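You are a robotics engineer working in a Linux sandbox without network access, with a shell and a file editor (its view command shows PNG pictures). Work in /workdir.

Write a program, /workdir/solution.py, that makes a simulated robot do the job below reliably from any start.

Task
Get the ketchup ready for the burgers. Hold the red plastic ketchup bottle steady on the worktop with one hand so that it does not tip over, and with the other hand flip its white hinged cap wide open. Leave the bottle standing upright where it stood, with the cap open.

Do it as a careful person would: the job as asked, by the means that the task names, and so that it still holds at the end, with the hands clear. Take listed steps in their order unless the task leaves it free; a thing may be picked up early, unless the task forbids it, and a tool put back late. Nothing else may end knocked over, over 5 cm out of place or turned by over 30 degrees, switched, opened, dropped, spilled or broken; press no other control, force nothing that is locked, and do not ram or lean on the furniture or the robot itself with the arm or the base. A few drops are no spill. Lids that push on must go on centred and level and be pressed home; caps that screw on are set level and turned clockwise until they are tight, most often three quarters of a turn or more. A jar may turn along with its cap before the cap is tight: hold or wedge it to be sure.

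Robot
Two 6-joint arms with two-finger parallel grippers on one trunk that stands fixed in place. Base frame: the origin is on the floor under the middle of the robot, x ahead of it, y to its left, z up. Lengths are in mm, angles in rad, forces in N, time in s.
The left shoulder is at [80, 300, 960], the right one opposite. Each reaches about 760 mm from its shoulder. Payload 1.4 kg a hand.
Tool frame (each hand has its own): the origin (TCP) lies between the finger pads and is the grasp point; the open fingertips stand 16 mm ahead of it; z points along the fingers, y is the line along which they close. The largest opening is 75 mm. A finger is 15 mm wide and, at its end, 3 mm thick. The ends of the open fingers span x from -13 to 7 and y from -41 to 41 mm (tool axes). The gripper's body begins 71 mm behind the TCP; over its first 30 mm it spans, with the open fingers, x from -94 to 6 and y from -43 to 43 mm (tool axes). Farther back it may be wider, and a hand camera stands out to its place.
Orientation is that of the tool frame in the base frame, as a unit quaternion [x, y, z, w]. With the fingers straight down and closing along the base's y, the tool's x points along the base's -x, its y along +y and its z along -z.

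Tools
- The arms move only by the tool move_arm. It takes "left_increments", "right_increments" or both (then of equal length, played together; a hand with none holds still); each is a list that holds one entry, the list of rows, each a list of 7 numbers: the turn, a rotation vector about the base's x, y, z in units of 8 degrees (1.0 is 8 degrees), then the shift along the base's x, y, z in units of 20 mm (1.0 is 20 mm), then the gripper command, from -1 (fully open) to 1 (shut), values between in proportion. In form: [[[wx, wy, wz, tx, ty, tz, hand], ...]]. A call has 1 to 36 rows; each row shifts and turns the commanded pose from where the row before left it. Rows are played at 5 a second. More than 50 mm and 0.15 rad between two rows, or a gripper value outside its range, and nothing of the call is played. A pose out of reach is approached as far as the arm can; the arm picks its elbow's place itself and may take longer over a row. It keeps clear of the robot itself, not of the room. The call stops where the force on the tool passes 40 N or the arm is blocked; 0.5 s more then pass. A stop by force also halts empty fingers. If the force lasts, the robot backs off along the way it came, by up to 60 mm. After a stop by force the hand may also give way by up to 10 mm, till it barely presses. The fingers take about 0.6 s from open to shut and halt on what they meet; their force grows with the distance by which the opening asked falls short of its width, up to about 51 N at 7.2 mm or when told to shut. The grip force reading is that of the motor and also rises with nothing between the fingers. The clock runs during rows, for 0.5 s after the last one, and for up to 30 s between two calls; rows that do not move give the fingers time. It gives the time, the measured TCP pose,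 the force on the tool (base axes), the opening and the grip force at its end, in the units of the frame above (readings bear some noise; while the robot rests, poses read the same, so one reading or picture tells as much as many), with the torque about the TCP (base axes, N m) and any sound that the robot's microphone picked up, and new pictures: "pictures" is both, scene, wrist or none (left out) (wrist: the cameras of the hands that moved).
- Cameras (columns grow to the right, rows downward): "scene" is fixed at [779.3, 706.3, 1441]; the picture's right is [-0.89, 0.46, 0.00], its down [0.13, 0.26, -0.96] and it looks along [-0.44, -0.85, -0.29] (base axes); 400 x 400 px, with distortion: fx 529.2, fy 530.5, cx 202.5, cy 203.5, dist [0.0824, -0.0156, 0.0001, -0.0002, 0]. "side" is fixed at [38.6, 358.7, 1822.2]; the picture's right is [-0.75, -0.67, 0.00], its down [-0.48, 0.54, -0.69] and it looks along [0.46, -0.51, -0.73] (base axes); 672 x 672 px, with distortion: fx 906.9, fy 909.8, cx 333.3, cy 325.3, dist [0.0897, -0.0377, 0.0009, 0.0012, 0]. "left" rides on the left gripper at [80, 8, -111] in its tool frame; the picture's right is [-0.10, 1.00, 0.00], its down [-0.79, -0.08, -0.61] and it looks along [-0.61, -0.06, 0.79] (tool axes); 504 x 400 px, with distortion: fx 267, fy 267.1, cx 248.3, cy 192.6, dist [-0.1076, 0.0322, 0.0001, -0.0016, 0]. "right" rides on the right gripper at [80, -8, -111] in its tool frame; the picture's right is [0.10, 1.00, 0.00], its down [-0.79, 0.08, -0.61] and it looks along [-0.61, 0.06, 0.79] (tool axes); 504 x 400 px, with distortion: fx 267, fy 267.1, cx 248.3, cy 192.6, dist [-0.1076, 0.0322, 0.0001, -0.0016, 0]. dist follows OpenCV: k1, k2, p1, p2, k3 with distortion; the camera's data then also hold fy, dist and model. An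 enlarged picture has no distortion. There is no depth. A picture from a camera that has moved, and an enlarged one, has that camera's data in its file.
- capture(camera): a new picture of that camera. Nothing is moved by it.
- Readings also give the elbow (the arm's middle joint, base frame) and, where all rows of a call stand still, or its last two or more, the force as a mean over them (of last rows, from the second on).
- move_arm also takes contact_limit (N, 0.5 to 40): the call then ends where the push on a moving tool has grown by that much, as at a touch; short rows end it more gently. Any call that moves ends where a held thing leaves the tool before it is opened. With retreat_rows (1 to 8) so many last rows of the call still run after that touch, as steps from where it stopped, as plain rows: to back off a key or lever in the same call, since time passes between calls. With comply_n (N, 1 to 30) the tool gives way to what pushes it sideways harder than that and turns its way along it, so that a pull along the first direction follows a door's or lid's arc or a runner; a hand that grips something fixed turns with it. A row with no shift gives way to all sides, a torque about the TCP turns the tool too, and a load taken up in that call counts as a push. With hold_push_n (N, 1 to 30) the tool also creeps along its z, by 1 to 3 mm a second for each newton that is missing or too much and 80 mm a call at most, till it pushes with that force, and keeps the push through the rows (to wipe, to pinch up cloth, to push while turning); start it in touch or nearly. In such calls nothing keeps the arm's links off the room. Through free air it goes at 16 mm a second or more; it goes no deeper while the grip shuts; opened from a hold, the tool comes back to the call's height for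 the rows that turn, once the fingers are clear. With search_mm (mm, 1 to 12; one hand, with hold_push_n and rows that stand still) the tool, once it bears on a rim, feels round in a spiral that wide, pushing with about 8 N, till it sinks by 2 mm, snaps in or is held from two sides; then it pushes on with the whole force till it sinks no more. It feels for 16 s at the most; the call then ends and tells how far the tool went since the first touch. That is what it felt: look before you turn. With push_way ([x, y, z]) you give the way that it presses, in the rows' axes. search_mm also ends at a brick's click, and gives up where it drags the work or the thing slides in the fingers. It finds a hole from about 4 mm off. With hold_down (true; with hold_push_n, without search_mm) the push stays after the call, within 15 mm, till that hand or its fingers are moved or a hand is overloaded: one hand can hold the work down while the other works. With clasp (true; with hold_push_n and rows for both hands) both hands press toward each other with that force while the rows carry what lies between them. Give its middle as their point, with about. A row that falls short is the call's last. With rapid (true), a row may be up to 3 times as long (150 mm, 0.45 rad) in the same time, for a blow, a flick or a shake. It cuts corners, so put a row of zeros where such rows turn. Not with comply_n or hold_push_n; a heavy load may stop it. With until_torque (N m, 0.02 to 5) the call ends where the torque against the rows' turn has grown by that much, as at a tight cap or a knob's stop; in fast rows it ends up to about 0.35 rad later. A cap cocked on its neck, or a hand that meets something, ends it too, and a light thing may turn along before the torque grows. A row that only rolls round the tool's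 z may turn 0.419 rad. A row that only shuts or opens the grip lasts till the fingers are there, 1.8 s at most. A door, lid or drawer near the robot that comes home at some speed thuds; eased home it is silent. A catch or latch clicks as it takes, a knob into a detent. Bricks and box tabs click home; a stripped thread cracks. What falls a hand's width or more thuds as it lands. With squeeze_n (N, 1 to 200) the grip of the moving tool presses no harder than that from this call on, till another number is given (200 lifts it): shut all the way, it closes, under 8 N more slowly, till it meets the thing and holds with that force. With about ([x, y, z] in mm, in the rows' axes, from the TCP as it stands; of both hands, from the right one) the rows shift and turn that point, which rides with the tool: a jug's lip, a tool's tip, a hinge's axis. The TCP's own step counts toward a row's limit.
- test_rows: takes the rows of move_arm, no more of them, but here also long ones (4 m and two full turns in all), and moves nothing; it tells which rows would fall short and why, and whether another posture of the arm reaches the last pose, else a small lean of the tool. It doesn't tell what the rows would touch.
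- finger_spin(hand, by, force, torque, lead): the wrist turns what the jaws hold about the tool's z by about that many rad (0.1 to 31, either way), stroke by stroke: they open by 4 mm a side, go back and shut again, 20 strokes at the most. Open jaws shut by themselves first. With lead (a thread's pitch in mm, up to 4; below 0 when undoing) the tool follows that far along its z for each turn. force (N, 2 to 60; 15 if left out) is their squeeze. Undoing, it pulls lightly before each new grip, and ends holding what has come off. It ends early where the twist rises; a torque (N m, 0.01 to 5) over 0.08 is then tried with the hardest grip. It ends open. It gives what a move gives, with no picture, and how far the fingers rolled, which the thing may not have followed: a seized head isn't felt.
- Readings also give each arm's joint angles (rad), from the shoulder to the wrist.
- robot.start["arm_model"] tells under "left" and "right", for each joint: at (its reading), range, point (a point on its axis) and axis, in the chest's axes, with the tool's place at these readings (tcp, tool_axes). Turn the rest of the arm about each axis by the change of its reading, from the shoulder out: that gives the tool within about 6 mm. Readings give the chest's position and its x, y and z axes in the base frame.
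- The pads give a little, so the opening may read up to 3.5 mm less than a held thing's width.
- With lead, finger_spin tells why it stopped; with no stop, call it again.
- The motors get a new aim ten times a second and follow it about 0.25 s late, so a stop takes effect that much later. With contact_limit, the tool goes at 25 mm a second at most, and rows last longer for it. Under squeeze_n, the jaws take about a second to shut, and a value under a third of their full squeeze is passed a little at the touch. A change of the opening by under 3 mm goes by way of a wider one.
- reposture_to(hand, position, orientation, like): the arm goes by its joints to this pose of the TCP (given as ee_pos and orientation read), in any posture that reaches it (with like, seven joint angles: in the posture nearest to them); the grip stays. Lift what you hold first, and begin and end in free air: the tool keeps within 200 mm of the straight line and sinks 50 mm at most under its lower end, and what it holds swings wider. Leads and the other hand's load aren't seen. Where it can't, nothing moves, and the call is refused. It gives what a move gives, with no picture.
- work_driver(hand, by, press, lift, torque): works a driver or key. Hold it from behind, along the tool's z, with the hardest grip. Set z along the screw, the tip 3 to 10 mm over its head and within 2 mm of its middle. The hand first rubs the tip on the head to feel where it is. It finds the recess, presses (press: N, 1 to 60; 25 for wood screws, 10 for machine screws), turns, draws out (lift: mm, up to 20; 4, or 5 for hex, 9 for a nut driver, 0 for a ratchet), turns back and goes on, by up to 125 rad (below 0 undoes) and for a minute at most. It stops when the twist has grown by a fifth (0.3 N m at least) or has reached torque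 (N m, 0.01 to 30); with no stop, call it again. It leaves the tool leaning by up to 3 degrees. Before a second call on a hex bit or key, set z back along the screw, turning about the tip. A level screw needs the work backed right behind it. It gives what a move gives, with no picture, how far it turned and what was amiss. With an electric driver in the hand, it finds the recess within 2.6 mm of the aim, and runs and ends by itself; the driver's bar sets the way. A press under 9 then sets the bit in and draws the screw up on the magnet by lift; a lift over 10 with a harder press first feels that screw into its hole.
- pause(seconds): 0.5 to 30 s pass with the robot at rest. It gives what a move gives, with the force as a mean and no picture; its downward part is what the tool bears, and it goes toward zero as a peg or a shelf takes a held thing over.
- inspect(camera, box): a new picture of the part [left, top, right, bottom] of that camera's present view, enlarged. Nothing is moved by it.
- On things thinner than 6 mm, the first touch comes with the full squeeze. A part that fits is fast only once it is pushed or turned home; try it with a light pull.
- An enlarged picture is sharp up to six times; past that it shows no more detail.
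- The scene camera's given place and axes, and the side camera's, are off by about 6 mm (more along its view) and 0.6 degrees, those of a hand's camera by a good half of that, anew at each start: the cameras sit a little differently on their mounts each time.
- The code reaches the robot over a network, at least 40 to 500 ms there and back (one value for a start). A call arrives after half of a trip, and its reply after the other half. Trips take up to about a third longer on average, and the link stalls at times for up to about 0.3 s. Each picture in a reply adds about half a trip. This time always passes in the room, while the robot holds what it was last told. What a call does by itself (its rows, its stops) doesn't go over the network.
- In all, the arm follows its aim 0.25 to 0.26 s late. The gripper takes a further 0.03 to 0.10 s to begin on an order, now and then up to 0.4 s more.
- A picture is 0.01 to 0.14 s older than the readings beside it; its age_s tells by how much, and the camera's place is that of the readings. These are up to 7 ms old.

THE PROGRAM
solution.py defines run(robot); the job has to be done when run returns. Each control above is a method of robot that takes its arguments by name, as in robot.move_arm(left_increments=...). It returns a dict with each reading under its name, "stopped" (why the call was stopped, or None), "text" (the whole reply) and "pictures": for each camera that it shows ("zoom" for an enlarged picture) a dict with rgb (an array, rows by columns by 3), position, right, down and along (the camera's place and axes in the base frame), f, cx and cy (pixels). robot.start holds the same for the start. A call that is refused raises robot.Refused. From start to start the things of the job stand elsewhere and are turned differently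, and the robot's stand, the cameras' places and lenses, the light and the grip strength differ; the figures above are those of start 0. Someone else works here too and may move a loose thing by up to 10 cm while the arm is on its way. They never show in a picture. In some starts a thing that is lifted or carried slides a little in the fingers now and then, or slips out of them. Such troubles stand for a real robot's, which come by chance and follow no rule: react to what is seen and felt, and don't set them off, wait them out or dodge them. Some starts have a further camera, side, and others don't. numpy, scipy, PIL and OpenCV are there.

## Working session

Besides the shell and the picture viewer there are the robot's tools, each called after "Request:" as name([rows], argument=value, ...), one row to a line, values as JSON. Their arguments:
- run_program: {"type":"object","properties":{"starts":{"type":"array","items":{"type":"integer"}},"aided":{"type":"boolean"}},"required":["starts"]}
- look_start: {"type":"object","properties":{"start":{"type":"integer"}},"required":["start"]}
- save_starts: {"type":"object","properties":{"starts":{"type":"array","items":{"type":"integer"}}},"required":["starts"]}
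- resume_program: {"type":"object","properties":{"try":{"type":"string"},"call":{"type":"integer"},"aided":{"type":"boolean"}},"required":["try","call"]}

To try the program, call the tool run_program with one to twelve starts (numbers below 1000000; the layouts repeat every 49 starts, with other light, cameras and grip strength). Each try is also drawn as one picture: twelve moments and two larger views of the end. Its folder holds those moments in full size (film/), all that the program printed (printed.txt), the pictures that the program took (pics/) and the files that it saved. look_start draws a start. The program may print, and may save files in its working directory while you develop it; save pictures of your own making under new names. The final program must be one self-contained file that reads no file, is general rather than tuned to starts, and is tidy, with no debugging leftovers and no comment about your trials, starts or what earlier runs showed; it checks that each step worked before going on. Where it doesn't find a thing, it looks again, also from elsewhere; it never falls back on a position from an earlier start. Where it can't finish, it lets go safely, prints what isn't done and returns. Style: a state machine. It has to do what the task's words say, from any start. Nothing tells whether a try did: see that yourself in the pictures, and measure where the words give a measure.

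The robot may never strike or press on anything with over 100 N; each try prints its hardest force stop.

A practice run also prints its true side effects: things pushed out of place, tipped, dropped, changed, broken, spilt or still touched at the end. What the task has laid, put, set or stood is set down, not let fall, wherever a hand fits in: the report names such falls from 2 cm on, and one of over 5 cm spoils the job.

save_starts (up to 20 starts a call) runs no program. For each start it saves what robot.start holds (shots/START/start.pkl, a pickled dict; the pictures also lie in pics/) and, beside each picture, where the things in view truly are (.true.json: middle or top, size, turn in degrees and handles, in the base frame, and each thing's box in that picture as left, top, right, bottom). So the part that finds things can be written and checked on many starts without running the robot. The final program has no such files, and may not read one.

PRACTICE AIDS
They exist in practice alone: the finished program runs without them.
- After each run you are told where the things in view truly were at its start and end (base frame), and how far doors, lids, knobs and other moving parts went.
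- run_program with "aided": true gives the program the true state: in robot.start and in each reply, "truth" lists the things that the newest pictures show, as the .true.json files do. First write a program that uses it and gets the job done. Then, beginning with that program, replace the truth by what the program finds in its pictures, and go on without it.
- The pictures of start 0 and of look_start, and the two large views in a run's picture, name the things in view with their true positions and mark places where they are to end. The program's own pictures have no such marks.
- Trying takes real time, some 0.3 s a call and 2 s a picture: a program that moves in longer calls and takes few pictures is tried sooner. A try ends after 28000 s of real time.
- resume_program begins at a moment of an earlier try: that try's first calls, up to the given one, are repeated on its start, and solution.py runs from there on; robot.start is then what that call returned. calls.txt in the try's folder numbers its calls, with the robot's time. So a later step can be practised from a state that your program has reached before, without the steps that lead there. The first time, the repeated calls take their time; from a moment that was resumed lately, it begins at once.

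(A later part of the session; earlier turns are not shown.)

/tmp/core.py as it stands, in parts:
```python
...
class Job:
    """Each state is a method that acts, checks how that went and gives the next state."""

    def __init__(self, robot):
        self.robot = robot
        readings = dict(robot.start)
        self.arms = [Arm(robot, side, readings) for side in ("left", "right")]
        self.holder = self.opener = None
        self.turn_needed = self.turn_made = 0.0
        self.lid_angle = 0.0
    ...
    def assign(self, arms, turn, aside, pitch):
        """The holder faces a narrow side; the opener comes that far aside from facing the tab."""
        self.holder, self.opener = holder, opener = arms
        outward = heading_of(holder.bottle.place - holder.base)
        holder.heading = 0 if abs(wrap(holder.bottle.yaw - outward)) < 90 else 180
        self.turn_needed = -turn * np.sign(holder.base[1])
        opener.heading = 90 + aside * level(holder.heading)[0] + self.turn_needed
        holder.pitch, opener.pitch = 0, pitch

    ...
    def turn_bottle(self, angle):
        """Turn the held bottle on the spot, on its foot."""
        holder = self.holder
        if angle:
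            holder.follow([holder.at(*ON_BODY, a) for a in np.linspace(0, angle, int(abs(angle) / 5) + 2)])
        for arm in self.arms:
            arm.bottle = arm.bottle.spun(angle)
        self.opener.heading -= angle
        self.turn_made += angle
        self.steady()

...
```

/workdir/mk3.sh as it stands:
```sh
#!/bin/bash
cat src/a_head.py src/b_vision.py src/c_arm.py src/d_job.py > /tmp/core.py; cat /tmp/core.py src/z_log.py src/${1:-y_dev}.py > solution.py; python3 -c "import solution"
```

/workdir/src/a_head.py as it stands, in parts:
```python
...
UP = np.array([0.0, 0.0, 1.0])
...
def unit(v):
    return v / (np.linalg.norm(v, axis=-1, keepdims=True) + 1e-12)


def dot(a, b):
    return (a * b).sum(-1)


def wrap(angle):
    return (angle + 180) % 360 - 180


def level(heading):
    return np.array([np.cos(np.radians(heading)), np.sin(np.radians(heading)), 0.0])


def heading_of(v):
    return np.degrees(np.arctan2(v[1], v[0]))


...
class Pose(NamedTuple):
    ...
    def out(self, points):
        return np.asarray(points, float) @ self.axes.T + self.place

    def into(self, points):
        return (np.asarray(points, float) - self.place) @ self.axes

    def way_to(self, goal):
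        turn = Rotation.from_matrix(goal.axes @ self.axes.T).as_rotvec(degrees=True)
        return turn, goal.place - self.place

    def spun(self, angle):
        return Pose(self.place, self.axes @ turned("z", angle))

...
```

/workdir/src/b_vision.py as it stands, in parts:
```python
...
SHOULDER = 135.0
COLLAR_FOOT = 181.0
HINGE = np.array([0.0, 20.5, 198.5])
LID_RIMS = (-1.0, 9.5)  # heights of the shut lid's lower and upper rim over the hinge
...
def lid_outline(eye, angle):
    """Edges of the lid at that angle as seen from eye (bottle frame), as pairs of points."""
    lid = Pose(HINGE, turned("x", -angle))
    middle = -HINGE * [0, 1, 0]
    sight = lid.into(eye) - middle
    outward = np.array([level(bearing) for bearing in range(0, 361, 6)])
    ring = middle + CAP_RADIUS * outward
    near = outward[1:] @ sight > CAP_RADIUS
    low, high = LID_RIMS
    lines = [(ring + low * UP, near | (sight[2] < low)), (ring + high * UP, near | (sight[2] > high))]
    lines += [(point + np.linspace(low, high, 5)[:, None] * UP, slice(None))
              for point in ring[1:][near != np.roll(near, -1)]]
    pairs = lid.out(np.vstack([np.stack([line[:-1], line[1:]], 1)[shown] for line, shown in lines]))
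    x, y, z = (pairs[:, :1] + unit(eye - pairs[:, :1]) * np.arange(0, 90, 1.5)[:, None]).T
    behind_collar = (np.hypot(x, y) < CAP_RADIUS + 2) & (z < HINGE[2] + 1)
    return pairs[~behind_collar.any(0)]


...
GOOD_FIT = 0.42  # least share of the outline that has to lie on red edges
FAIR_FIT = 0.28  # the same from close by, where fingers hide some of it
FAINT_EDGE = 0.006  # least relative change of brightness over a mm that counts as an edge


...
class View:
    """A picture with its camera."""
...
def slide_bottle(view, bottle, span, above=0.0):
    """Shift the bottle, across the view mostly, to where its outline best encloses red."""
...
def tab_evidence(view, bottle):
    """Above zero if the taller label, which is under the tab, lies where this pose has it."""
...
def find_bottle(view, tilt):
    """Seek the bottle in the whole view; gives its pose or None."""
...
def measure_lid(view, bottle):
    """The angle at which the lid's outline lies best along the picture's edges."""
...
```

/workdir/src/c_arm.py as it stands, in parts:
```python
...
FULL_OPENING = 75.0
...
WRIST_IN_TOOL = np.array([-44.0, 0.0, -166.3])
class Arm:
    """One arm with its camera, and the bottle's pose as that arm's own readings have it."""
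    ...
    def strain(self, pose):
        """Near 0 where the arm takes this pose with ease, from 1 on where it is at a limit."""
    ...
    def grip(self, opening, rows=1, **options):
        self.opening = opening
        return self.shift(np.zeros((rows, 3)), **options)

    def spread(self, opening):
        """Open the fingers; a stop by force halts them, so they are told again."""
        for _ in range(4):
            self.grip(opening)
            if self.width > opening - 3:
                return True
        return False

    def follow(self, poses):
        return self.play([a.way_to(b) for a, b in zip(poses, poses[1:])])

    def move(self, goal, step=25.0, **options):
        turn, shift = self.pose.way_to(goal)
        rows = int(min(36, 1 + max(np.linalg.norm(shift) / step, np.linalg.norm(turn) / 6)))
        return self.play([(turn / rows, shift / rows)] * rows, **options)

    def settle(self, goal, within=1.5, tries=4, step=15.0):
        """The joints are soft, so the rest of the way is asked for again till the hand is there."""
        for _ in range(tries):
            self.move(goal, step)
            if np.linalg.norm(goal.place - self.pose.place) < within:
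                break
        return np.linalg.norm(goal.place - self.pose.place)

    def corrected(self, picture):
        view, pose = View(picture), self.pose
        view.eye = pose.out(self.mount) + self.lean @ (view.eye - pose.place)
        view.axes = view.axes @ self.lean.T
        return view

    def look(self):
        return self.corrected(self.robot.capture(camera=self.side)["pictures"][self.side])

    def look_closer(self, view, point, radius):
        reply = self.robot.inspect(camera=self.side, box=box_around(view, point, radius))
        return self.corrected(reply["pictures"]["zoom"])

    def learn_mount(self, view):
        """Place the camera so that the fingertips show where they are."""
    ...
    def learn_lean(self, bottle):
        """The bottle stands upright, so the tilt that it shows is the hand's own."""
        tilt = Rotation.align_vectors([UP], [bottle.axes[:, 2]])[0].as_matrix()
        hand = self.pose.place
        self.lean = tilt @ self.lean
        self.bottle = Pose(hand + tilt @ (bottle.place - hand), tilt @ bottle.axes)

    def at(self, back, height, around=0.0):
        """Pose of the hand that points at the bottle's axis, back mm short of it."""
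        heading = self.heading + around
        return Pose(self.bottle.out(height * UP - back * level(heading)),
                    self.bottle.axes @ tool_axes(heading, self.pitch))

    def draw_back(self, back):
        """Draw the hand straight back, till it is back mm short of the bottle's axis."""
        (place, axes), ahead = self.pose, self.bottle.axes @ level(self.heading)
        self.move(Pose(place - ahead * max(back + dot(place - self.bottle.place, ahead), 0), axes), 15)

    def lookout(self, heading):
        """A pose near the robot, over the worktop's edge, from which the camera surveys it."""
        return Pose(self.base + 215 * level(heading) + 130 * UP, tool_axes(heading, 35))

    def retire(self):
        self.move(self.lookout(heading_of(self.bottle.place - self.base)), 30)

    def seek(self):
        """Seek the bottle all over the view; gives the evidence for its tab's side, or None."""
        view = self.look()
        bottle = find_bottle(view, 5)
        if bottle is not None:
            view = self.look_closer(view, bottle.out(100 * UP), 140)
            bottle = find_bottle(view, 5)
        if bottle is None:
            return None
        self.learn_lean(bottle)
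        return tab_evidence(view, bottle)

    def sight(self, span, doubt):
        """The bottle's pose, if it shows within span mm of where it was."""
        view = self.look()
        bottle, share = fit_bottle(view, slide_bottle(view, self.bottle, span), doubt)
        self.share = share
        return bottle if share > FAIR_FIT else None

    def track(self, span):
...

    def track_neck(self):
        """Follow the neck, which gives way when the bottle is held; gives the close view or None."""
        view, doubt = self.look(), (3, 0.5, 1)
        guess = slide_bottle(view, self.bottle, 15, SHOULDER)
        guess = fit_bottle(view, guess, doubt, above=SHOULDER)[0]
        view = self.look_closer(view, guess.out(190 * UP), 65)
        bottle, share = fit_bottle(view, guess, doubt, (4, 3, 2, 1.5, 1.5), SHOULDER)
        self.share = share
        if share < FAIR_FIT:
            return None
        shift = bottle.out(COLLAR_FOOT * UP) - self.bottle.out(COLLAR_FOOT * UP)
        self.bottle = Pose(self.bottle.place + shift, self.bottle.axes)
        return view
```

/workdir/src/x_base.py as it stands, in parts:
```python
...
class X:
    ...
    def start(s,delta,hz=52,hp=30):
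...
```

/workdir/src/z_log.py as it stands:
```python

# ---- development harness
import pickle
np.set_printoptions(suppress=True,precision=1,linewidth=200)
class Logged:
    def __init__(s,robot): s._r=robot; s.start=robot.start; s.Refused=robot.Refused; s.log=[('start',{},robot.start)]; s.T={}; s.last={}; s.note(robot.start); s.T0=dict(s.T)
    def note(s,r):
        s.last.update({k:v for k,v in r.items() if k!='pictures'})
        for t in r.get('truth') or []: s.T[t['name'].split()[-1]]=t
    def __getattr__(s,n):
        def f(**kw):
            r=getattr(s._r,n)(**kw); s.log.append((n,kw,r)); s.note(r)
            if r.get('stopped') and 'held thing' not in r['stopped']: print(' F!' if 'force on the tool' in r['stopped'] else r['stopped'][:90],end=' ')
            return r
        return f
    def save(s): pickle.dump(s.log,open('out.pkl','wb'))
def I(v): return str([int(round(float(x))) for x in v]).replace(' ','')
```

```bash
cd /workdir; python3 - <<'E'
p='src/b_vision.py'; s=open(p).read()
s=s.replace("(z < HINGE[2] + 1)","(z < COLLAR_TOP)").replace("COLLAR_FOOT = 181.0\n","COLLAR_FOOT, COLLAR_TOP = 181.0, 197.0\n")
open(p,'w').write(s)

p='src/a_head.py'; s=open(p).read()
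s=s.replace('''    def spun(self, angle):''','''    def halfway_to(self, goal):
        turn, shift = self.way_to(goal)
        half_turn = Rotation.from_rotvec(turn / 2, degrees=True).as_matrix()
        return Pose(self.place + shift / 2, half_turn @ self.axes)

    def spun(self, angle):''')
open(p,'w').write(s)

p='src/c_arm.py'; s=open(p).read()
s=s.replace("        self.share = share\n","")
s=s.replace('''    def track_neck(self):''','''    def come_to(self, place):
        """Go to a place before the bottle, looking on the way; tells whether it is still there."""
        self.move(self.pose.halfway_to(self.at(*place)))
        if not self.track(40):
            return False
        self.move(self.at(*place))
        return self.track(40)

    def track_neck(self, span=15):''')
s=s.replace("view, doubt = self.look(), (3, 0.5, 1)","view, doubt = self.look(), (span / 5, 0.5, 1)").replace("slide_bottle(view, self.bottle, 15, SHOULDER)","slide_bottle(view, self.bottle, span, SHOULDER)")
open(p,'w').write(s)
E
cat > src/d_job.py <<'E'

# ---------------------------------------------------------------- the job

# places of a hand: mm short of the bottle's axis, and height over the worktop
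FAR_FROM_BODY = (115, 145)
BEFORE_BODY = (70, 122)
ON_BODY = (9, 117)
FAR_FROM_CAP = (90, 185)
CLEAR_OF_CAP = (90, 245)
BEFORE_CAP = (65, 222)
BESIDE_CAP = (45, 182)
ON_CAP = (3, 179)

HOLD_FORCE, FULL_FORCE = 25, 200
AROUND_CAP, PINCHED = 62, 26  # openings of the fingers
UNLATCHED, GAPING, WIDE_OPEN = 10, 32, 137  # angles of the lid
IN_PLACE = 20


class State(Enum):
    WAKE = auto()
    SURVEY = auto()
    PLAN = auto()
    APPROACH = auto()
    HOLD = auto()
    EXAMINE = auto()
    UNLATCH = auto()
    LIFT = auto()
    SWING = auto()
    RELEASE = auto()
    CHECK_BOTTLE = auto()
    PUT_BACK = auto()
    CHECK_CAP = auto()
    RESTART = auto()
    GIVE_UP = auto()
    END = auto()


MOST_VISITS = {State.SURVEY: 6, State.EXAMINE: 30, State.UNLATCH: 10, State.LIFT: 12,
               State.SWING: 6, State.PUT_BACK: 2}


class Job:
    """Each state is a method that acts, checks how that went and gives the next state."""

    def __init__(self, robot):
        self.robot = robot
        readings = dict(robot.start)
        self.arms = [Arm(robot, side, readings) for side in ("left", "right")]
        self.holder = self.opener = None
        self.home = None  # where the bottle stood, as the holder sees it from afar
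        self.turn_needed = self.turn_made = 0.0
        self.lid_angle = 0.0
        self.lack = "the cap is not open"
        self.visits = Counter()

    def run(self):
        state = State.WAKE
        while state is not State.END:
            self.visits[state] += 1
            if self.visits[state] > MOST_VISITS.get(state, np.inf):
                state = State.GIVE_UP
            try:
                state = getattr(self, state.name.lower())()
            except self.robot.Refused as refusal:
                print(f"The robot refused a call: {refusal}")
                state = State.END if state is State.GIVE_UP else State.GIVE_UP

    # ------------------------------------------------------------ states

    def wake(self):
        for arm in self.arms:
            arm.learn_mount(arm.corrected(self.robot.start["pictures"][arm.side]))
            place, axes = arm.pose
            outward = heading_of(place - arm.base)
            rise = max(arm.base[2] + 40 - place[2], 0)
            arm.move(Pose(place + rise * UP - 20 * level(outward), axes), 40)
            arm.move(arm.lookout(outward), 40)
        return State.SURVEY

    def survey(self):
        """Each arm finds the bottle with its own camera, as the arms' readings do not agree."""
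        place, evidence = self.rough_place(), []
        for arm in self.arms:
            inward = -30 * np.sign(arm.base[1])
            evidence.append(arm.seek(inward if place is None else heading_of(place - arm.base)))
            if evidence[-1] is None:
                self.lack = "no upright ketchup bottle is in sight, so its cap was not opened"
                return State.SURVEY
            place = arm.bottle.place
        surer = self.arms[int(np.argmax(evidence))].bottle
        for arm in self.arms:
            if abs(wrap(arm.bottle.yaw - surer.yaw)) > 90:
                arm.bottle = arm.bottle.spun(180)
        return State.PLAN

    def plan(self):
        choices = [(arms, turn, aside, pitch)
                   for arms in (self.arms, self.arms[::-1]) for pitch in (0, 10, 20)
                   for aside in range(30, 111, 10) for turn in range(-15, min(aside + 31, 71), 5)]
        self.assign(*min(choices, key=self.awkwardness))
        return State.APPROACH

    def approach(self):
        holder, opener = self.holder, self.opener
        self.lack = "no hold was got on the bottle, so its cap was not opened"
        if not opener.come_to(FAR_FROM_CAP):
            return State.RESTART
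        opener.move(opener.at(*CLEAR_OF_CAP))
        if not holder.come_to(FAR_FROM_BODY):
            return State.RESTART
        self.home = holder.bottle.place
        return State.HOLD

    def hold(self):
        if not self.take_hold():
            return State.RESTART
        self.turn_bottle(self.turn_needed)
        return State.EXAMINE

    def examine(self):
        """Check the hold, measure the lid's angle and choose the stroke that suits it."""
        opener = self.opener
        if not self.holding():
            return State.RESTART
        self.steady()
        opener.opening = FULL_OPENING
        opener.settle(opener.at(*BEFORE_CAP), 5, 2)
        view = opener.track_neck() or opener.track_neck(60)
        if view is None:
            opener.move(opener.at(*FAR_FROM_CAP))
            return State.EXAMINE if opener.track_neck(60) else State.RESTART
        self.read_lid(opener, view)
        if self.lid_angle < UNLATCHED and self.visits[State.UNLATCH] <= self.visits[State.LIFT]:
            return State.UNLATCH
        if self.lid_angle < GAPING:
            return State.LIFT
        return State.SWING if self.lid_angle < WIDE_OPEN else State.RELEASE

    def unlatch(self):
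        """Pinch the collar under the lid and slide up, so that the pads push the lid off its catch."""
        opener = self.opener
        opener.opening = AROUND_CAP
        opener.settle(opener.at(*BESIDE_CAP), 3, 2)
        opener.track_neck()
        opener.settle(opener.at(*ON_CAP), 2, 3)
        self.note('H')
        opener.opening = PINCHED
        opener.shift([0 * UP] * 2 + [15 * UP] * 3, squeeze_n=FULL_FORCE)
        opener.opening = AROUND_CAP
        opener.shift([15 * UP])
        opener.spread(AROUND_CAP)
        self.note('')
        opener.draw_back(BEFORE_CAP[0])
        return State.EXAMINE

    def lift(self):
        """Run a fingertip up the collar's front, under the tab."""
        opener = self.opener
        opener.settle(self.fingertip_at(15, -36, 176), 3, 2)
        opener.track_neck()
        opener.settle(self.fingertip_at(-2, -22, 172), 1.5, 3)
        inward = opener.bottle.axes[:, 1]
        for _ in range(4):
            opener.shift([14 * UP + 2.5 * inward] * 2)
            if opener.pose.place[2] > self.fingertip_at(0, -20, 198).place[2]:
                break
        self.note('up')
        opener.shift([7 * UP + 8 * inward] * 3)
        opener.draw_back(BEFORE_CAP[0])
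        return State.EXAMINE

    def swing(self):
        """Push the lid over with a fingertip, which passes in under its rim and over the spout."""
        opener = self.opener
        entry = np.clip(180 + 41 * np.sin(np.radians(min(self.lid_angle, 90))), 202, 212)
        for place, within in (((10, -32, entry + 2), 4), ((-3, -22, entry), 2), ((-3, -2, 212), 5),
                              ((-3, 30, 213), 4), ((-3, 44, 207), 3)):
            opener.settle(self.fingertip_at(*place), within, 2, 10)
        opener.move(self.fingertip_at(5, 15, 250))
        opener.draw_back(BEFORE_CAP[0])
        return State.EXAMINE

    def release(self):
        self.let_go()
        return State.CHECK_BOTTLE

    def check_bottle(self):
        holder = self.holder
        holder.move(holder.at(*FAR_FROM_BODY))
        if not holder.track(40):
            found = holder.seek(heading_of(self.home - holder.base)) is not None
            if not (found and holder.come_to(FAR_FROM_BODY)):
                self.lack = "the bottle is not seen standing upright"
                return State.GIVE_UP
        away = np.linalg.norm((self.home - holder.bottle.place)[:2])
        self.lack = f"the bottle stands about {away:.0f} mm from where it stood"
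        return State.PUT_BACK if away > IN_PLACE else State.CHECK_CAP

    def put_back(self):
        """Slide the bottle home, with most of its weight taken off its foot."""
        holder = self.holder
        way = (self.home - holder.bottle.place) * [1, 1, 0]
        if self.take_hold():
            holder.shift([6 * UP] * 3 + [way / 8] * 8 + [-6 * UP] * 3)
            holder.bottle = Pose(holder.bottle.place + way, holder.bottle.axes)
        return State.RELEASE

    def check_cap(self):
        holder = self.holder
        holder.settle(holder.at(*FAR_FROM_CAP), 5, 2)
        view = holder.track_neck()
        if view is None or self.read_lid(holder, view) < WIDE_OPEN:
            return State.RESTART
        holder.retire()
        print(f"Done: the bottle stands in its place, its cap open by about {self.lid_angle} degrees.")
        return State.END

    def restart(self):
        self.let_go()
        self.holder.retire()
        return State.SURVEY

    def give_up(self):
        print(f"Not done: {self.lack}.")
        if self.holder:
            self.let_go()
            self.holder.retire()
        return State.END

    # ------------------------------------------------------------ looking and planning

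    def rough_place(self):
        for camera in ("scene", "side"):
            if camera in self.robot.start["pictures"]:
                bottle = find_bottle(View(self.robot.capture(camera=camera)["pictures"][camera]), 1)
                if bottle is not None:
                    return bottle.place
        return None

    def read_lid(self, arm, view):
        self.lid_angle = measure_lid(view, arm.bottle)
        self.lack = f"the cap is open by only about {self.lid_angle} degrees"
        return self.lid_angle

    def assign(self, arms, turn, aside, pitch):
        """The holder faces a narrow side; the opener comes that far aside from facing the tab."""
        self.holder, self.opener = holder, opener = arms
        outward = heading_of(holder.bottle.place - holder.base)
        holder.heading = 0 if abs(wrap(holder.bottle.yaw - outward)) < 90 else 180
        self.turn_needed = -turn * np.sign(holder.base[1])
        opener.heading = 90 + aside * level(holder.heading)[0] + self.turn_needed
        holder.pitch, opener.pitch = 0, pitch

    def awkwardness(self, choice):
        """Grows as the arms near their limits or spread out toward the things at the sides."""
        self.assign(*choice)
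        (holder, opener), turn, aside, pitch = choice
        cost = 0.012 * abs(turn) - 0.004 * pitch
        cost += 0.02 * max(60 - aside, 0) + (max(aside - 95, 0) / 18) ** 2
        place, axes = opener.at(0, 220)
        hingeward = opener.bottle.spun(self.turn_needed).axes[:, 1]
        past_hinge = Pose(place + (44 + 39 * np.sin(np.radians(aside))) * hingeward, axes)
        for arm, pose in ((holder, holder.at(*FAR_FROM_BODY)), (holder, holder.at(*ON_BODY)),
                          (holder, holder.at(*ON_BODY, self.turn_needed)),
                          (opener, opener.at(*FAR_FROM_CAP)), (opener, opener.at(*CLEAR_OF_CAP)),
                          (opener, opener.at(*ON_CAP)), (opener, past_hinge)):
            sprawl = abs(pose.out(WRIST_IN_TOOL)[1]) - abs(arm.base[1]) + 50
            cost += arm.strain(pose) ** 8 + (max(sprawl, 0) / 90) ** 2
        return cost

    def fingertip_at(self, short, y, height):
        """Pose of the open hand that has the lower corner of its fingertip on the tab's side there."""
        opener, side = self.opener, level(self.holder.heading)[0]
        axes = opener.at(0, 0).axes
        tip = opener.bottle.out([-short * level(opener.heading)[0], y, height])
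        return Pose(tip - axes @ [6.5, side * 39, 16], axes)

    # ------------------------------------------------------------ holding

    def holding(self):
        return self.holder.opening == 0 and 25 < self.holder.width < 60

    def take_hold(self):
        holder = self.holder
        for place, span in ((BEFORE_BODY, 20), (ON_BODY, 9)):
            holder.settle(holder.at(*place), span / 5, 3)
            if not holder.track(span):
                return False
        holder.settle(holder.at(*ON_BODY))
        holder.grip(0, squeeze_n=HOLD_FORCE)
        return self.holding()

    def turn_bottle(self, angle):
        """Turn the held bottle on the spot, on its foot."""
        holder = self.holder
        if angle:
            angles = np.linspace(0, angle, int(abs(angle) / 5) + 2)
            holder.follow([holder.at(*ON_BODY, around) for around in angles])
        for arm in self.arms:
            arm.bottle = arm.bottle.spun(angle)
        self.opener.heading -= angle
        self.turn_made += angle
        self.steady()

    def steady(self):
        holder = self.holder
        goal = holder.at(*ON_BODY)
        if np.linalg.norm(goal.place - holder.pose.place) > 3:
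            holder.move(goal, 8)

    def straighten(self):
        """Bring the holding hand over the bottle's foot, so that it does not rock when let go."""
        holder = self.holder
        for _ in range(3):
            bottle = holder.sight(9, (8, 10, 5))
            self.tilt_note(bottle)
            if bottle is None:
                return
            overhang = ON_BODY[1] * bottle.axes[:, 2] * [1, 1, 0]
            if np.linalg.norm(overhang) < 5:
                return
            holder.shift([-overhang / 3] * 3)

    def let_go(self):
        holder, opener = self.holder, self.opener
        if opener.opening < FULL_OPENING:
            opener.spread(FULL_OPENING)
        opener.retire()
        if self.holding():
            self.turn_bottle(-self.turn_made)
            self.straighten()
            for opening in np.arange(holder.width + 4, 62, 5):
                holder.grip(opening, 2)
        self.turn_made = 0.0
        holder.spread(FULL_OPENING)
        holder.draw_back(FAR_FROM_CAP[0])


def run(robot):
    Job(robot).run()
E
python3 - <<'E'
p='/workdir/src/c_arm.py'; s=open(p).read()
a=s.index('    def retire(self):'); b=s.index('    def sight(')
s=s[:a]+'''    def retire(self):
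        self.draw_back(90)
        self.move(self.lookout(heading_of(self.bottle.place - self.base)), 30)

    def seek(self, heading):
        """Seek the bottle around that heading; gives the evidence for its tab's side, or None."""
        for aside in (0, -20, 20):
            self.move(self.lookout(heading + aside), 40)
            view = self.look()
            bottle = find_bottle(view, 5)
            if bottle is not None:
                view = self.look_closer(view, bottle.out(100 * UP), 140)
                bottle = find_bottle(view, 5)
            if bottle is not None:
                self.learn_lean(bottle)
                return tab_evidence(view, bottle)
        return None

'''+s[b:]
s=s.replace('''        self.move(Pose(place - ahead * max(back + dot(place - self.bottle.place, ahead), 0), axes), 15)
''','''        rest = back + dot(place - self.bottle.place, ahead)
        if rest > 0 and np.linalg.norm((place - self.bottle.place)[:2]) < 150:
            self.move(Pose(place - rest * ahead, axes), 15)
''').replace('"""Draw the hand straight back, till it is back mm short of the bottle\'s axis."""','"""Draw a hand that is near the bottle straight back, to back mm short of its axis."""')
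open(p,'w').write(s)
E
cat > src/y_dev.py <<'E'

SH=[]
_fit=fit_bottle
def fit_bottle(*a,**k):
    r=_fit(*a,**k); SH.append(r[1]); return r
_track=Arm.track
def track(s,span):
    ok=_track(s,span); print(' %d'%(100*SH[-1]),end=''); return ok
Arm.track=track
class Dev(Job):
    def note(s,t):
        B=s.opener; print('',t,I(B.bottle.into(B.pose.place)),end=';')
    def plan(s):
        st=super().plan(); print(s.holder.side,int(s.turn_needed),int(s.opener.heading-s.turn_needed-90),s.opener.pitch,end=':'); return st
    def tilt_note(s,b):
        T=s.robot.T; R=s.holder.bottle.axes
        if T:
            ax=np.array(T['lid']['axis']); x=-ax; top=np.array(T['lid']['pivot'])-20*unit(np.cross(UP,x)); z=unit(top-T['bottle']['centre']); print(' tilt',I(np.degrees(z@R)[:2]),end='')
        print('/',None if b is None else I(np.degrees(b.axes[:,2]@R)[:2]),'%d'%(100*SH[-1]),end=';')
    def check_bottle(s):
        st=super().check_bottle(); r=s.robot
        print(' away',I(s.holder.bottle.place-s.home),I(np.subtract(r.T['bottle']['centre'],r.T0['bottle']['centre'])) if r.T0 else '',end=';'); return st
    def read_lid(s,arm,view):
        e=super().read_lid(arm,view); T=s.robot.T; a=T['lid']['now'] if T else -1
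        print('\nLID %.0f/%s'%(a,e),'fit %d'%(100*SH[-1]),I(s.holder.bottle.into(s.holder.pose.place)),end=' ')
        s.data.append(dict(view=dict(rgb=view.rgb,position=view.eye,right=view.axes[0],down=view.axes[1],along=view.axes[2],f=view.focal[0],fy=view.focal[1],cx=view.centre[0],cy=view.centre[1]),bottle=tuple(arm.bottle),angle=a,heading=arm.heading))
        return e
    def restart(s): print('RESTART'); return super().restart()
def run(robot):
    r=Logged(robot); j=Dev(r); j.data=[]
    try: j.run()
    finally: r.save(); pickle.dump(j.data,open('lids.pkl','wb'))
E
sed -i "s/        for t in r.get('truth') or \[\]: s.T\[t\['name'\].split()\[-1\]\]=t/        for t in r.get('truth') or []: s.T[t['name'].split()[-1]]=t; s.T0.setdefault(t['name'].split()[-1],t)/; s/s.last={}; s.note(robot.start); s.T0=dict(s.T)/s.last={}; s.T0={}; s.note(robot.start)/" src/z_log.py
cat src/y_dev.py > src/y_pb.py; cat >> src/y_pb.py <<'E'
_cb=Dev.check_bottle
def cb(s):
    if s.visits[State.CHECK_BOTTLE]==1:
        off=25*level(s.home[0]*1000%360); s.home=s.home+off; s.robot.T0['bottle']=dict(centre=s.robot.T0['bottle']['centre']+off)
    return _cb(s)
Dev.check_bottle=cb
E
./mk3.sh y_pb; df -h /workdir | tail -1
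```

```text
/dev/vda        252G  5.8G   76G   8% /
```

Request:
run_program(starts=[5,7,9,16,24,31,43,48], aided=true)

```text
start 5: the program ran to its end; ended at 156 s after 160 calls; force stops 0; side effects: none; picture: runs/048_start5/film.png
truly, at the start (base frame, mm): tomato ketchup bottle middle [492.0, 102.0, 1008.0], turned 9.0 degrees; tomato ketchup bottle flip lid middle [492.0, 102.0, 1110.0], turned to -0.0 degrees (shut 0.0, open 150.0); kitchen roll middle [428.0, -417.0, 1025.0], turned -60.0 degrees; dish brush middle [400.0, -625.0, 930.0], turned -78.0 degrees; washing-up liquid middle [410.0, -800.0, 979.0], turned -90.0 degrees; bun top middle [681.0, 282.0, 931.0]; serving platter middle [682.0, 225.0, 920.0], turned -90.0 degrees; bun top middle [681.0, 169.0, 931.0]; tongs middle [618.0, 566.0, 925.0], turned 92.0 degrees
truly, at the end (base frame, mm): tomato ketchup bottle middle [510.0, 107.0, 1010.0]; tomato ketchup bottle flip lid middle [501.0, 146.0, 1113.0], turned to 150.0 degrees (shut 0.0, open 150.0); kitchen roll middle [428.0, -417.0, 1025.0], turned -60.0 degrees
truly, parts that move: tomato ketchup bottle flip lid turns from 0 (shut) to 150 (open) degrees: -0 at the start, -0 to 150 on the way, 150 at the end; washing-up liquid pump slides from 0 (shut) to 13 (open) mm: -0 at the start, -0 to -0 on the way, -0 at the end
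left -70 50 0: 83 84 95 90 82 59
LID -0/3 fit 49 [-7,-11,115]  H [5,0,176];  [11,-2,196];
LID 0/3 fit 61 [-8,-9,114]  up [36,4,210];
LID 0/3 fit 58 [-8,-7,114]  H [2,-1,179];  [1,-1,231];
LID -0/3 fit 66 [-7,-6,116]  up [36,4,211];
LID -0/3 fit 57 [-8,-4,116]  H [3,-1,178];  [3,4,224];
LID 109/108 fit 53 [-12,14,117] 
LID 150/150 fit 50 [-9,5,119]  tilt [3,-1]/ [1,0] 49; 85 away [-29,-11,-3] [-32,-12,2]; 51 31 tilt [2,-1]/ [4,-1] 41; tilt [0,0]/ None 27; 80 away [-2,0,0] [-5,-4,2];
LID 150/147 fit 92 [-85,-3,190] Done: the bottle stands in its place, its cap open by about 147 degrees.

start 7: the program ran to its end; ended at 114 s after 104 calls; force stops 2, the hardest at 40 N; side effects: none; picture: runs/048_start7/film.png
truly, at the start (base frame, mm): tomato ketchup bottle middle [455.0, -66.0, 1008.0], turned -116.0 degrees; tomato ketchup bottle flip lid middle [455.0, -66.0, 1110.0], turned to -0.0 degrees (shut 0.0, open 150.0); kitchen roll middle [478.0, -417.0, 1025.0], turned -60.0 degrees; dish brush middle [450.0, -625.0, 930.0], turned -78.0 degrees; bun top middle [731.0, 282.0, 931.0]; serving platter middle [732.0, 225.0, 920.0], turned -90.0 degrees; tongs middle [668.0, 566.0, 925.0], turned 92.0 degrees; bun top middle [731.0, 169.0, 931.0]
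truly, at the end (base frame, mm): tomato ketchup bottle middle [462.0, -90.0, 1010.0]; tomato ketchup bottle flip lid middle [497.0, -109.0, 1113.0], turned to 150.0 degrees (shut 0.0, open 150.0); kitchen roll middle [478.0, -417.0, 1025.0], turned -60.0 degrees
truly, parts that move: tomato ketchup bottle flip lid turns from 0 (shut) to 150 (open) degrees: -0 at the start, -0 to 150 on the way, 150 at the end
right 5 -60 0: 100 98 97 85 74 43
LID -0/3 fit 58 [8,-2,116]  H [-2,-2,180]; F!  F!   [-5,-6,186];
LID 68/69 fit 89 [7,-1,116] 
LID 150/147 fit 91 [7,-1,116]  tilt [-1,0]/ [0,0] 49; 75 away [-12,26,-1] [-18,18,2]; 58 55 tilt [1,1]/ [-3,0] 53; tilt [1,0]/ [0,-1] 42; 83 away [-5,0,-3] [-9,-5,2];
LID 150/150 fit 76 [91,-1,182] Done: the bottle stands in its place, its cap open by about 150 degrees.

start 9: the program ran to its end; ended at 136 s after 109 calls; force stops 1, the hardest at 40 N; side effects: none; picture: runs/048_start9/film.png
truly, at the start (base frame, mm): tomato ketchup bottle middle [490.0, -22.0, 1008.0], turned 37.0 degrees; tomato ketchup bottle flip lid middle [490.0, -22.0, 1110.0], turned to -0.0 degrees (shut 0.0, open 150.0); kitchen roll middle [528.0, -367.0, 1025.0], turned -60.0 degrees; dish brush middle [500.0, -575.0, 930.0], turned -78.0 degrees
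truly, at the end (base frame, mm): tomato ketchup bottle middle [461.0, -41.0, 1010.0]; tomato ketchup bottle flip lid middle [437.0, -10.0, 1113.0], turned to 150.0 degrees (shut 0.0, open 150.0); kitchen roll middle [528.0, -367.0, 1025.0], turned -60.0 degrees
truly, parts that move: tomato ketchup bottle flip lid turns from 0 (shut) to 150 (open) degrees: -0 at the start, -0 to 150 on the way, 150 at the end
right 50 100 20: 61 100 97 95 77 41
LID -0/0 fit 61 [-12,-10,126]  H [2,0,179]; F!   [25,27,200];
LID 76/78 fit 59 [-7,-4,128] 
LID 150/150 fit 71 [-9,-4,126]  tilt [4,-4]/ [1,-3] 38; tilt [4,-4]/ [0,-3] 34; tilt [4,-4]/ [-1,-3] 31; 77 away [7,37,-1] [1,30,2]; 66 30 tilt [0,-3]/ [0,-1] 45; 79 away [-7,7,-1] [-14,1,2];
LID 150/150 fit 82 [-96,-6,183] Done: the bottle stands in its place, its cap open by about 150 degrees.

start 16: the program ran to its end; ended at 111 s after 109 calls; force stops 2, the hardest at 40 N; side effects: none; picture: runs/048_start16/film.png
truly, at the start (base frame, mm): tomato ketchup bottle middle [498.0, 55.0, 1008.0], turned 86.0 degrees; tomato ketchup bottle flip lid middle [498.0, 55.0, 1110.0], turned to -0.0 degrees (shut 0.0, open 150.0); kitchen roll middle [478.0, -417.0, 1025.0], turned -60.0 degrees; dish brush middle [450.0, -625.0, 930.0], turned -78.0 degrees; bun top middle [731.0, 282.0, 931.0]; serving platter middle [732.0, 225.0, 920.0], turned -90.0 degrees; tongs middle [668.0, 566.0, 925.0], turned 92.0 degrees; bun top middle [731.0, 169.0, 931.0]
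truly, at the end (base frame, mm): tomato ketchup bottle middle [483.0, 22.0, 1010.0]; tomato ketchup bottle flip lid middle [443.0, 22.0, 1113.0], turned to 150.0 degrees (shut 0.0, open 150.0); kitchen roll middle [478.0, -417.0, 1025.0], turned -60.0 degrees
truly, parts that move: tomato ketchup bottle flip lid turns from 0 (shut) to 150 (open) degrees: -0 at the start, -0 to 150 on the way, 150 at the end
right 5 100 20: 90 99 93 81 79 53
LID -0/0 fit 81 [-10,-2,115]  H [3,-1,179]; F!  F!   [26,16,182];
LID 72/69 fit 48 [-7,2,113] 
LID 150/147 fit 57 [-8,0,113]  tilt [1,-2]/ [3,0] 62; tilt [1,-2]/ [0,-1] 57; 65 away [4,29,0] [4,18,2]; 56 44 tilt [-1,-1]/ [1,-1] 56; 68 away [-5,-1,-3] [-5,-10,2];
LID 150/150 fit 85 [-88,0,183] Done: the bottle stands in its place, its cap open by about 150 degrees.

start 24: the program ran to its end; ended at 122 s after 110 calls; force stops 1, the hardest at 40 N; side effects: none; picture: runs/048_start24/film.png
truly, at the start (base frame, mm): tomato ketchup bottle middle [597.0, 168.0, 1008.0], turned -114.0 degrees; tomato ketchup bottle flip lid middle [597.0, 168.0, 1110.0], turned to -0.0 degrees (shut 0.0, open 150.0); kitchen roll middle [528.0, -367.0, 1025.0], turned -60.0 degrees; dish brush middle [500.0, -575.0, 930.0], turned -78.0 degrees
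truly, at the end (base frame, mm): tomato ketchup bottle middle [601.0, 148.0, 1010.0]; tomato ketchup bottle flip lid middle [636.0, 130.0, 1113.0], turned to 150.0 degrees (shut 0.0, open 150.0); kitchen roll middle [528.0, -367.0, 1025.0], turned -60.0 degrees
truly, parts that move: tomato ketchup bottle flip lid turns from 0 (shut) to 150 (open) degrees: -0 at the start, -0 to 150 on the way, 150 at the end
right 10 -30 10: 72 93 83 81 64 49
LID 0/0 fit 59 [8,-4,114]  H [-1,-2,179]; F!   [-9,-5,198];
LID 75/72 fit 82 [7,-4,112] 
LID 150/150 fit 82 [8,-2,113]  tilt [3,0]/ [2,1] 46; tilt [2,0]/ [3,1] 51; tilt [1,0]/ [3,1] 50; 73 away [-2,33,-2] [-7,26,2]; 59 38 tilt [0,2]/ [-1,1] 50; 78 away [-9,4,-2] [-12,-1,2];
LID 150/150 fit 78 [94,5,177] Done: the bottle stands in its place, its cap open by about 150 degrees.

start 31: the program ran to its end; ended at 176 s after 148 calls; force stops 0; side effects: none; picture: runs/048_start31/film.png
truly, at the start (base frame, mm): tomato ketchup bottle middle [619.0, -71.0, 1008.0], turned -143.0 degrees; tomato ketchup bottle flip lid middle [619.0, -71.0, 1110.0], turned to -0.0 degrees (shut 0.0, open 150.0); kitchen roll middle [528.0, -467.0, 1025.0], turned -60.0 degrees
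truly, at the end (base frame, mm): tomato ketchup bottle middle [602.0, -53.0, 1010.0]; tomato ketchup bottle flip lid middle [621.0, -87.0, 1113.0], turned to 150.0 degrees (shut 0.0, open 150.0); kitchen roll middle [528.0, -467.0, 1025.0], turned -60.0 degrees
truly, parts that move: tomato ketchup bottle flip lid turns from 0 (shut) to 150 (open) degrees: -0 at the start, -0 to 150 on the way, 150 at the end
right 50 -30 0: 93 90 89 85 77 56
LID -0/0 fit 52 [5,-6,118]  H [-2,-3,179];  [4,-7,242];
LID 1/0 fit 67 [3,-7,117]  up [-36,-6,232];
LID 54/54 fit 71 [8,-1,116] 
LID 150/153 fit 60 [9,0,116]  tilt [4,-1]/ [1,-1] 60; 89 away [18,-23,-3] [14,-25,2]; 67 42 tilt [-1,0]/ [-5,-2] 46; tilt [1,0]/ [-3,-2] 48; tilt [0,0]/ [-3,0] 41; 82 away [-18,-11,0] [-23,-13,2]; 69 53 tilt [-2,0]/ [-1,0] 51; 81 away [-2,-2,-3] [-9,-6,2];
LID 150/150 fit 69 [91,0,176] Done: the bottle stands in its place, its cap open by about 150 degrees.

start 43: the program ran to its end; ended at 130 s after 109 calls; force stops 0; side effects: none; picture: runs/048_start43/film.png
truly, at the start (base frame, mm): tomato ketchup bottle middle [468.0, 19.0, 1008.0], turned -76.0 degrees; tomato ketchup bottle flip lid middle [468.0, 19.0, 1110.0], turned to -0.0 degrees (shut 0.0, open 150.0); kitchen roll middle [478.0, -417.0, 1025.0], turned -60.0 degrees; bun top middle [731.0, 282.0, 931.0]; serving platter middle [732.0, 225.0, 920.0], turned -90.0 degrees; tongs middle [668.0, 566.0, 925.0], turned 92.0 degrees; bun top middle [731.0, 169.0, 931.0]
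truly, at the end (base frame, mm): tomato ketchup bottle middle [443.0, 35.0, 1010.0]; tomato ketchup bottle flip lid middle [481.0, 44.0, 1113.0], turned to 150.0 degrees (shut 0.0, open 150.0); kitchen roll middle [478.0, -417.0, 1025.0], turned -60.0 degrees
truly, parts that move: tomato ketchup bottle flip lid turns from 0 (shut) to 150 (open) degrees: -0 at the start, -0 to 150 on the way, 150 at the end
left 0 60 10: 98 100 94 93 70 29
LID -0/0 fit 64 [-7,-2,117]  H [2,0,181];  [-4,2,224];
LID 38/39 fit 66 [-8,-1,116] 
LID 150/150 fit 94 [-7,-2,116]  tilt [1,-1]/ [-1,-1] 50; 83 away [19,-21,1] [18,-17,2]; 65 24 85 away [19,-22,0] [18,-17,2]; 64 30 tilt [-1,0]/ [1,0] 52; 87 away [-6,-6,-1] [-7,-1,2];
LID 150/150 fit 97 [-88,1,183] Done: the bottle stands in its place, its cap open by about 150 degrees.

start 48: the program ran to its end; ended at 181 s after 159 calls; force stops 0; side effects: none; picture: runs/048_start48/film.png
truly, at the start (base frame, mm): tomato ketchup bottle middle [486.0, 15.0, 1008.0], turned 31.0 degrees; tomato ketchup bottle flip lid middle [486.0, 15.0, 1110.0], turned to -0.0 degrees (shut 0.0, open 150.0); kitchen roll middle [378.0, -417.0, 1025.0], turned -60.0 degrees; tongs middle [568.0, 566.0, 925.0], turned 92.0 degrees; dish brush middle [350.0, -625.0, 930.0], turned -78.0 degrees; tap lever middle [604.0, -595.0, 965.0], turned to -0.0 degrees (shut 0.0, open 50.0); sponge middle [500.0, -680.0, 926.0]; bun top middle [631.0, 282.0, 931.0]
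truly, at the end (base frame, mm): tomato ketchup bottle middle [504.0, 16.0, 1010.0]; tomato ketchup bottle flip lid middle [484.0, 50.0, 1113.0], turned to 150.0 degrees (shut 0.0, open 150.0); kitchen roll middle [378.0, -417.0, 1025.0], turned -60.0 degrees; bun top middle [631.0, 169.0, 931.0]; serving platter middle [632.0, 225.0, 920.0], turned -90.0 degrees; bun top middle [631.0, 282.0, 931.0]
truly, parts that move: tomato ketchup bottle flip lid turns from 0 (shut) to 150 (open) degrees: -0 at the start, -0 to 150 on the way, 150 at the end; tap lever turns from 0 (shut) to 50 (open) degrees: -0 at the start, -0 to -0 on the way, -0 at the end
right 60 100 20: 87 97 100 91 82 58
LID 0/0 fit 64 [-12,-8,123]  H [2,-1,180];  [-7,0,233];
LID 21/18 fit 92 [-13,-10,125]  up [4,23,210];
LID 82/78 fit 78 [-11,-5,124] 
LID 150/150 fit 62 [-9,-5,124]  tilt [0,-6]/ [0,-5] 39; tilt [1,-4]/ [-1,-4] 33; tilt [1,-3]/ [0,0] 29; 88 away [-31,32,-2] [-33,30,2]; 78 57 tilt [4,-8]/ [3,-6] 46; tilt [3,-6]/ [2,-3] 37; tilt [1,-5]/ [1,-2] 47; 79 away [-22,12,-1] [-24,9,2]; 73 58 tilt [1,-3]/ [-1,-4] 50; tilt [1,-3]/ [-2,-4] 52; tilt [0,-2]/ [-2,-3] 54; 88 away [-2,16,-2] [-3,14,2];
LID 150/150 fit 82 [-97,-3,181] Done: the bottle stands in its place, its cap open by about 150 degrees.
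```

```bash
cd /workdir; python3 - <<'E'
p='src/d_job.py'; s=open(p).read()
s=s.replace('''            holder.follow([holder.at(*ON_BODY, around) for around in angles])
''','''            holder.follow([holder.at(*ON_BODY, around) for around in angles])
            misread = holder.bottle.into(holder.pose.place)[2] - ON_BODY[1]  # changes with the posture
            holder.bottle = holder.bottle.shifted(misread * UP)
''')
s=s.replace("holder.bottle = Pose(holder.bottle.place + way, holder.bottle.axes)","holder.bottle = holder.bottle.shifted(way)")
s=s.replace('''        place, axes = opener.at(0, 220)
        hingeward = opener.bottle.spun(self.turn_needed).axes[:, 1]
        past_hinge = Pose(place + (44 + 39 * np.sin(np.radians(aside))) * hingeward, axes)
''','''        hingeward = opener.bottle.spun(self.turn_needed).axes[:, 1]
        past_hinge = opener.at(0, 220).shifted((44 + 39 * np.sin(np.radians(aside))) * hingeward)
''')
open(p,'w').write(s)
p='src/a_head.py'; s=open(p).read()
s=s.replace('''    def spun(self, angle):''','''    def shifted(self, shift):
        return Pose(self.place + shift, self.axes)

    def spun(self, angle):''')
open(p,'w').write(s)
p='src/c_arm.py'; s=open(p).read()
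s=s.replace('''        shift = bottle.out(COLLAR_FOOT * UP) - self.bottle.out(COLLAR_FOOT * UP)
        self.bottle = Pose(self.bottle.place + shift, self.bottle.axes)
''','''        self.bottle = self.bottle.shifted(bottle.out(COLLAR_FOOT * UP) - self.bottle.out(COLLAR_FOOT * UP))
''')
s=s.replace('''        return bottle if share > FAIR_FIT else None
''','''        enclosed = np.linalg.norm(self.bottle.into(self.pose.place)[:2]) < 40
        return bottle if share > (SCANT_FIT if enclosed else FAIR_FIT) else None
''')
open(p,'w').write(s)
p='src/b_vision.py'; s=open(p).read()
s=s.replace('''fingers hide some of it
''','''fingers hide some of it
SCANT_FIT = 0.18  # the same with the bottle between the fingers
''')
open(p,'w').write(s)
E
cat src/y_dev.py > src/y_rs.py; cat >> src/y_rs.py <<'E'
_ct=Arm.come_to; _cc=Dev.check_cap; _run=Dev.run
def jrun(s):
    rng=np.random.default_rng(int(abs(s.robot.start['left_ee_pos'][0]*1000+s.robot.T0['bottle']['centre'][1])))
    when=rng.integers(1,7); size=rng.choice([35,70,100]) if when<6 else 60; n=[0]; print('fake',when,size)
    def track(a,span):
        n[0]+=1
        if n[0]==when:
            off=size*level(rng.uniform(0,360)); print('<MOVED',I(off),'>',end='')
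            for b in s.arms: b.bottle=b.bottle.shifted(off)
        ok=_track(a,span); print(' %d'%(100*SH[-1]),end=''); return ok
    Arm.track=track; s.again=rng.random()<0.4
    _run(s)
def cc(s):
    if s.again: s.again=False; return State.RESTART
    return _cc(s)
Dev.run=jrun; Dev.check_cap=cc
E
./mk3.sh y_rs
```

```text
(no output)
```

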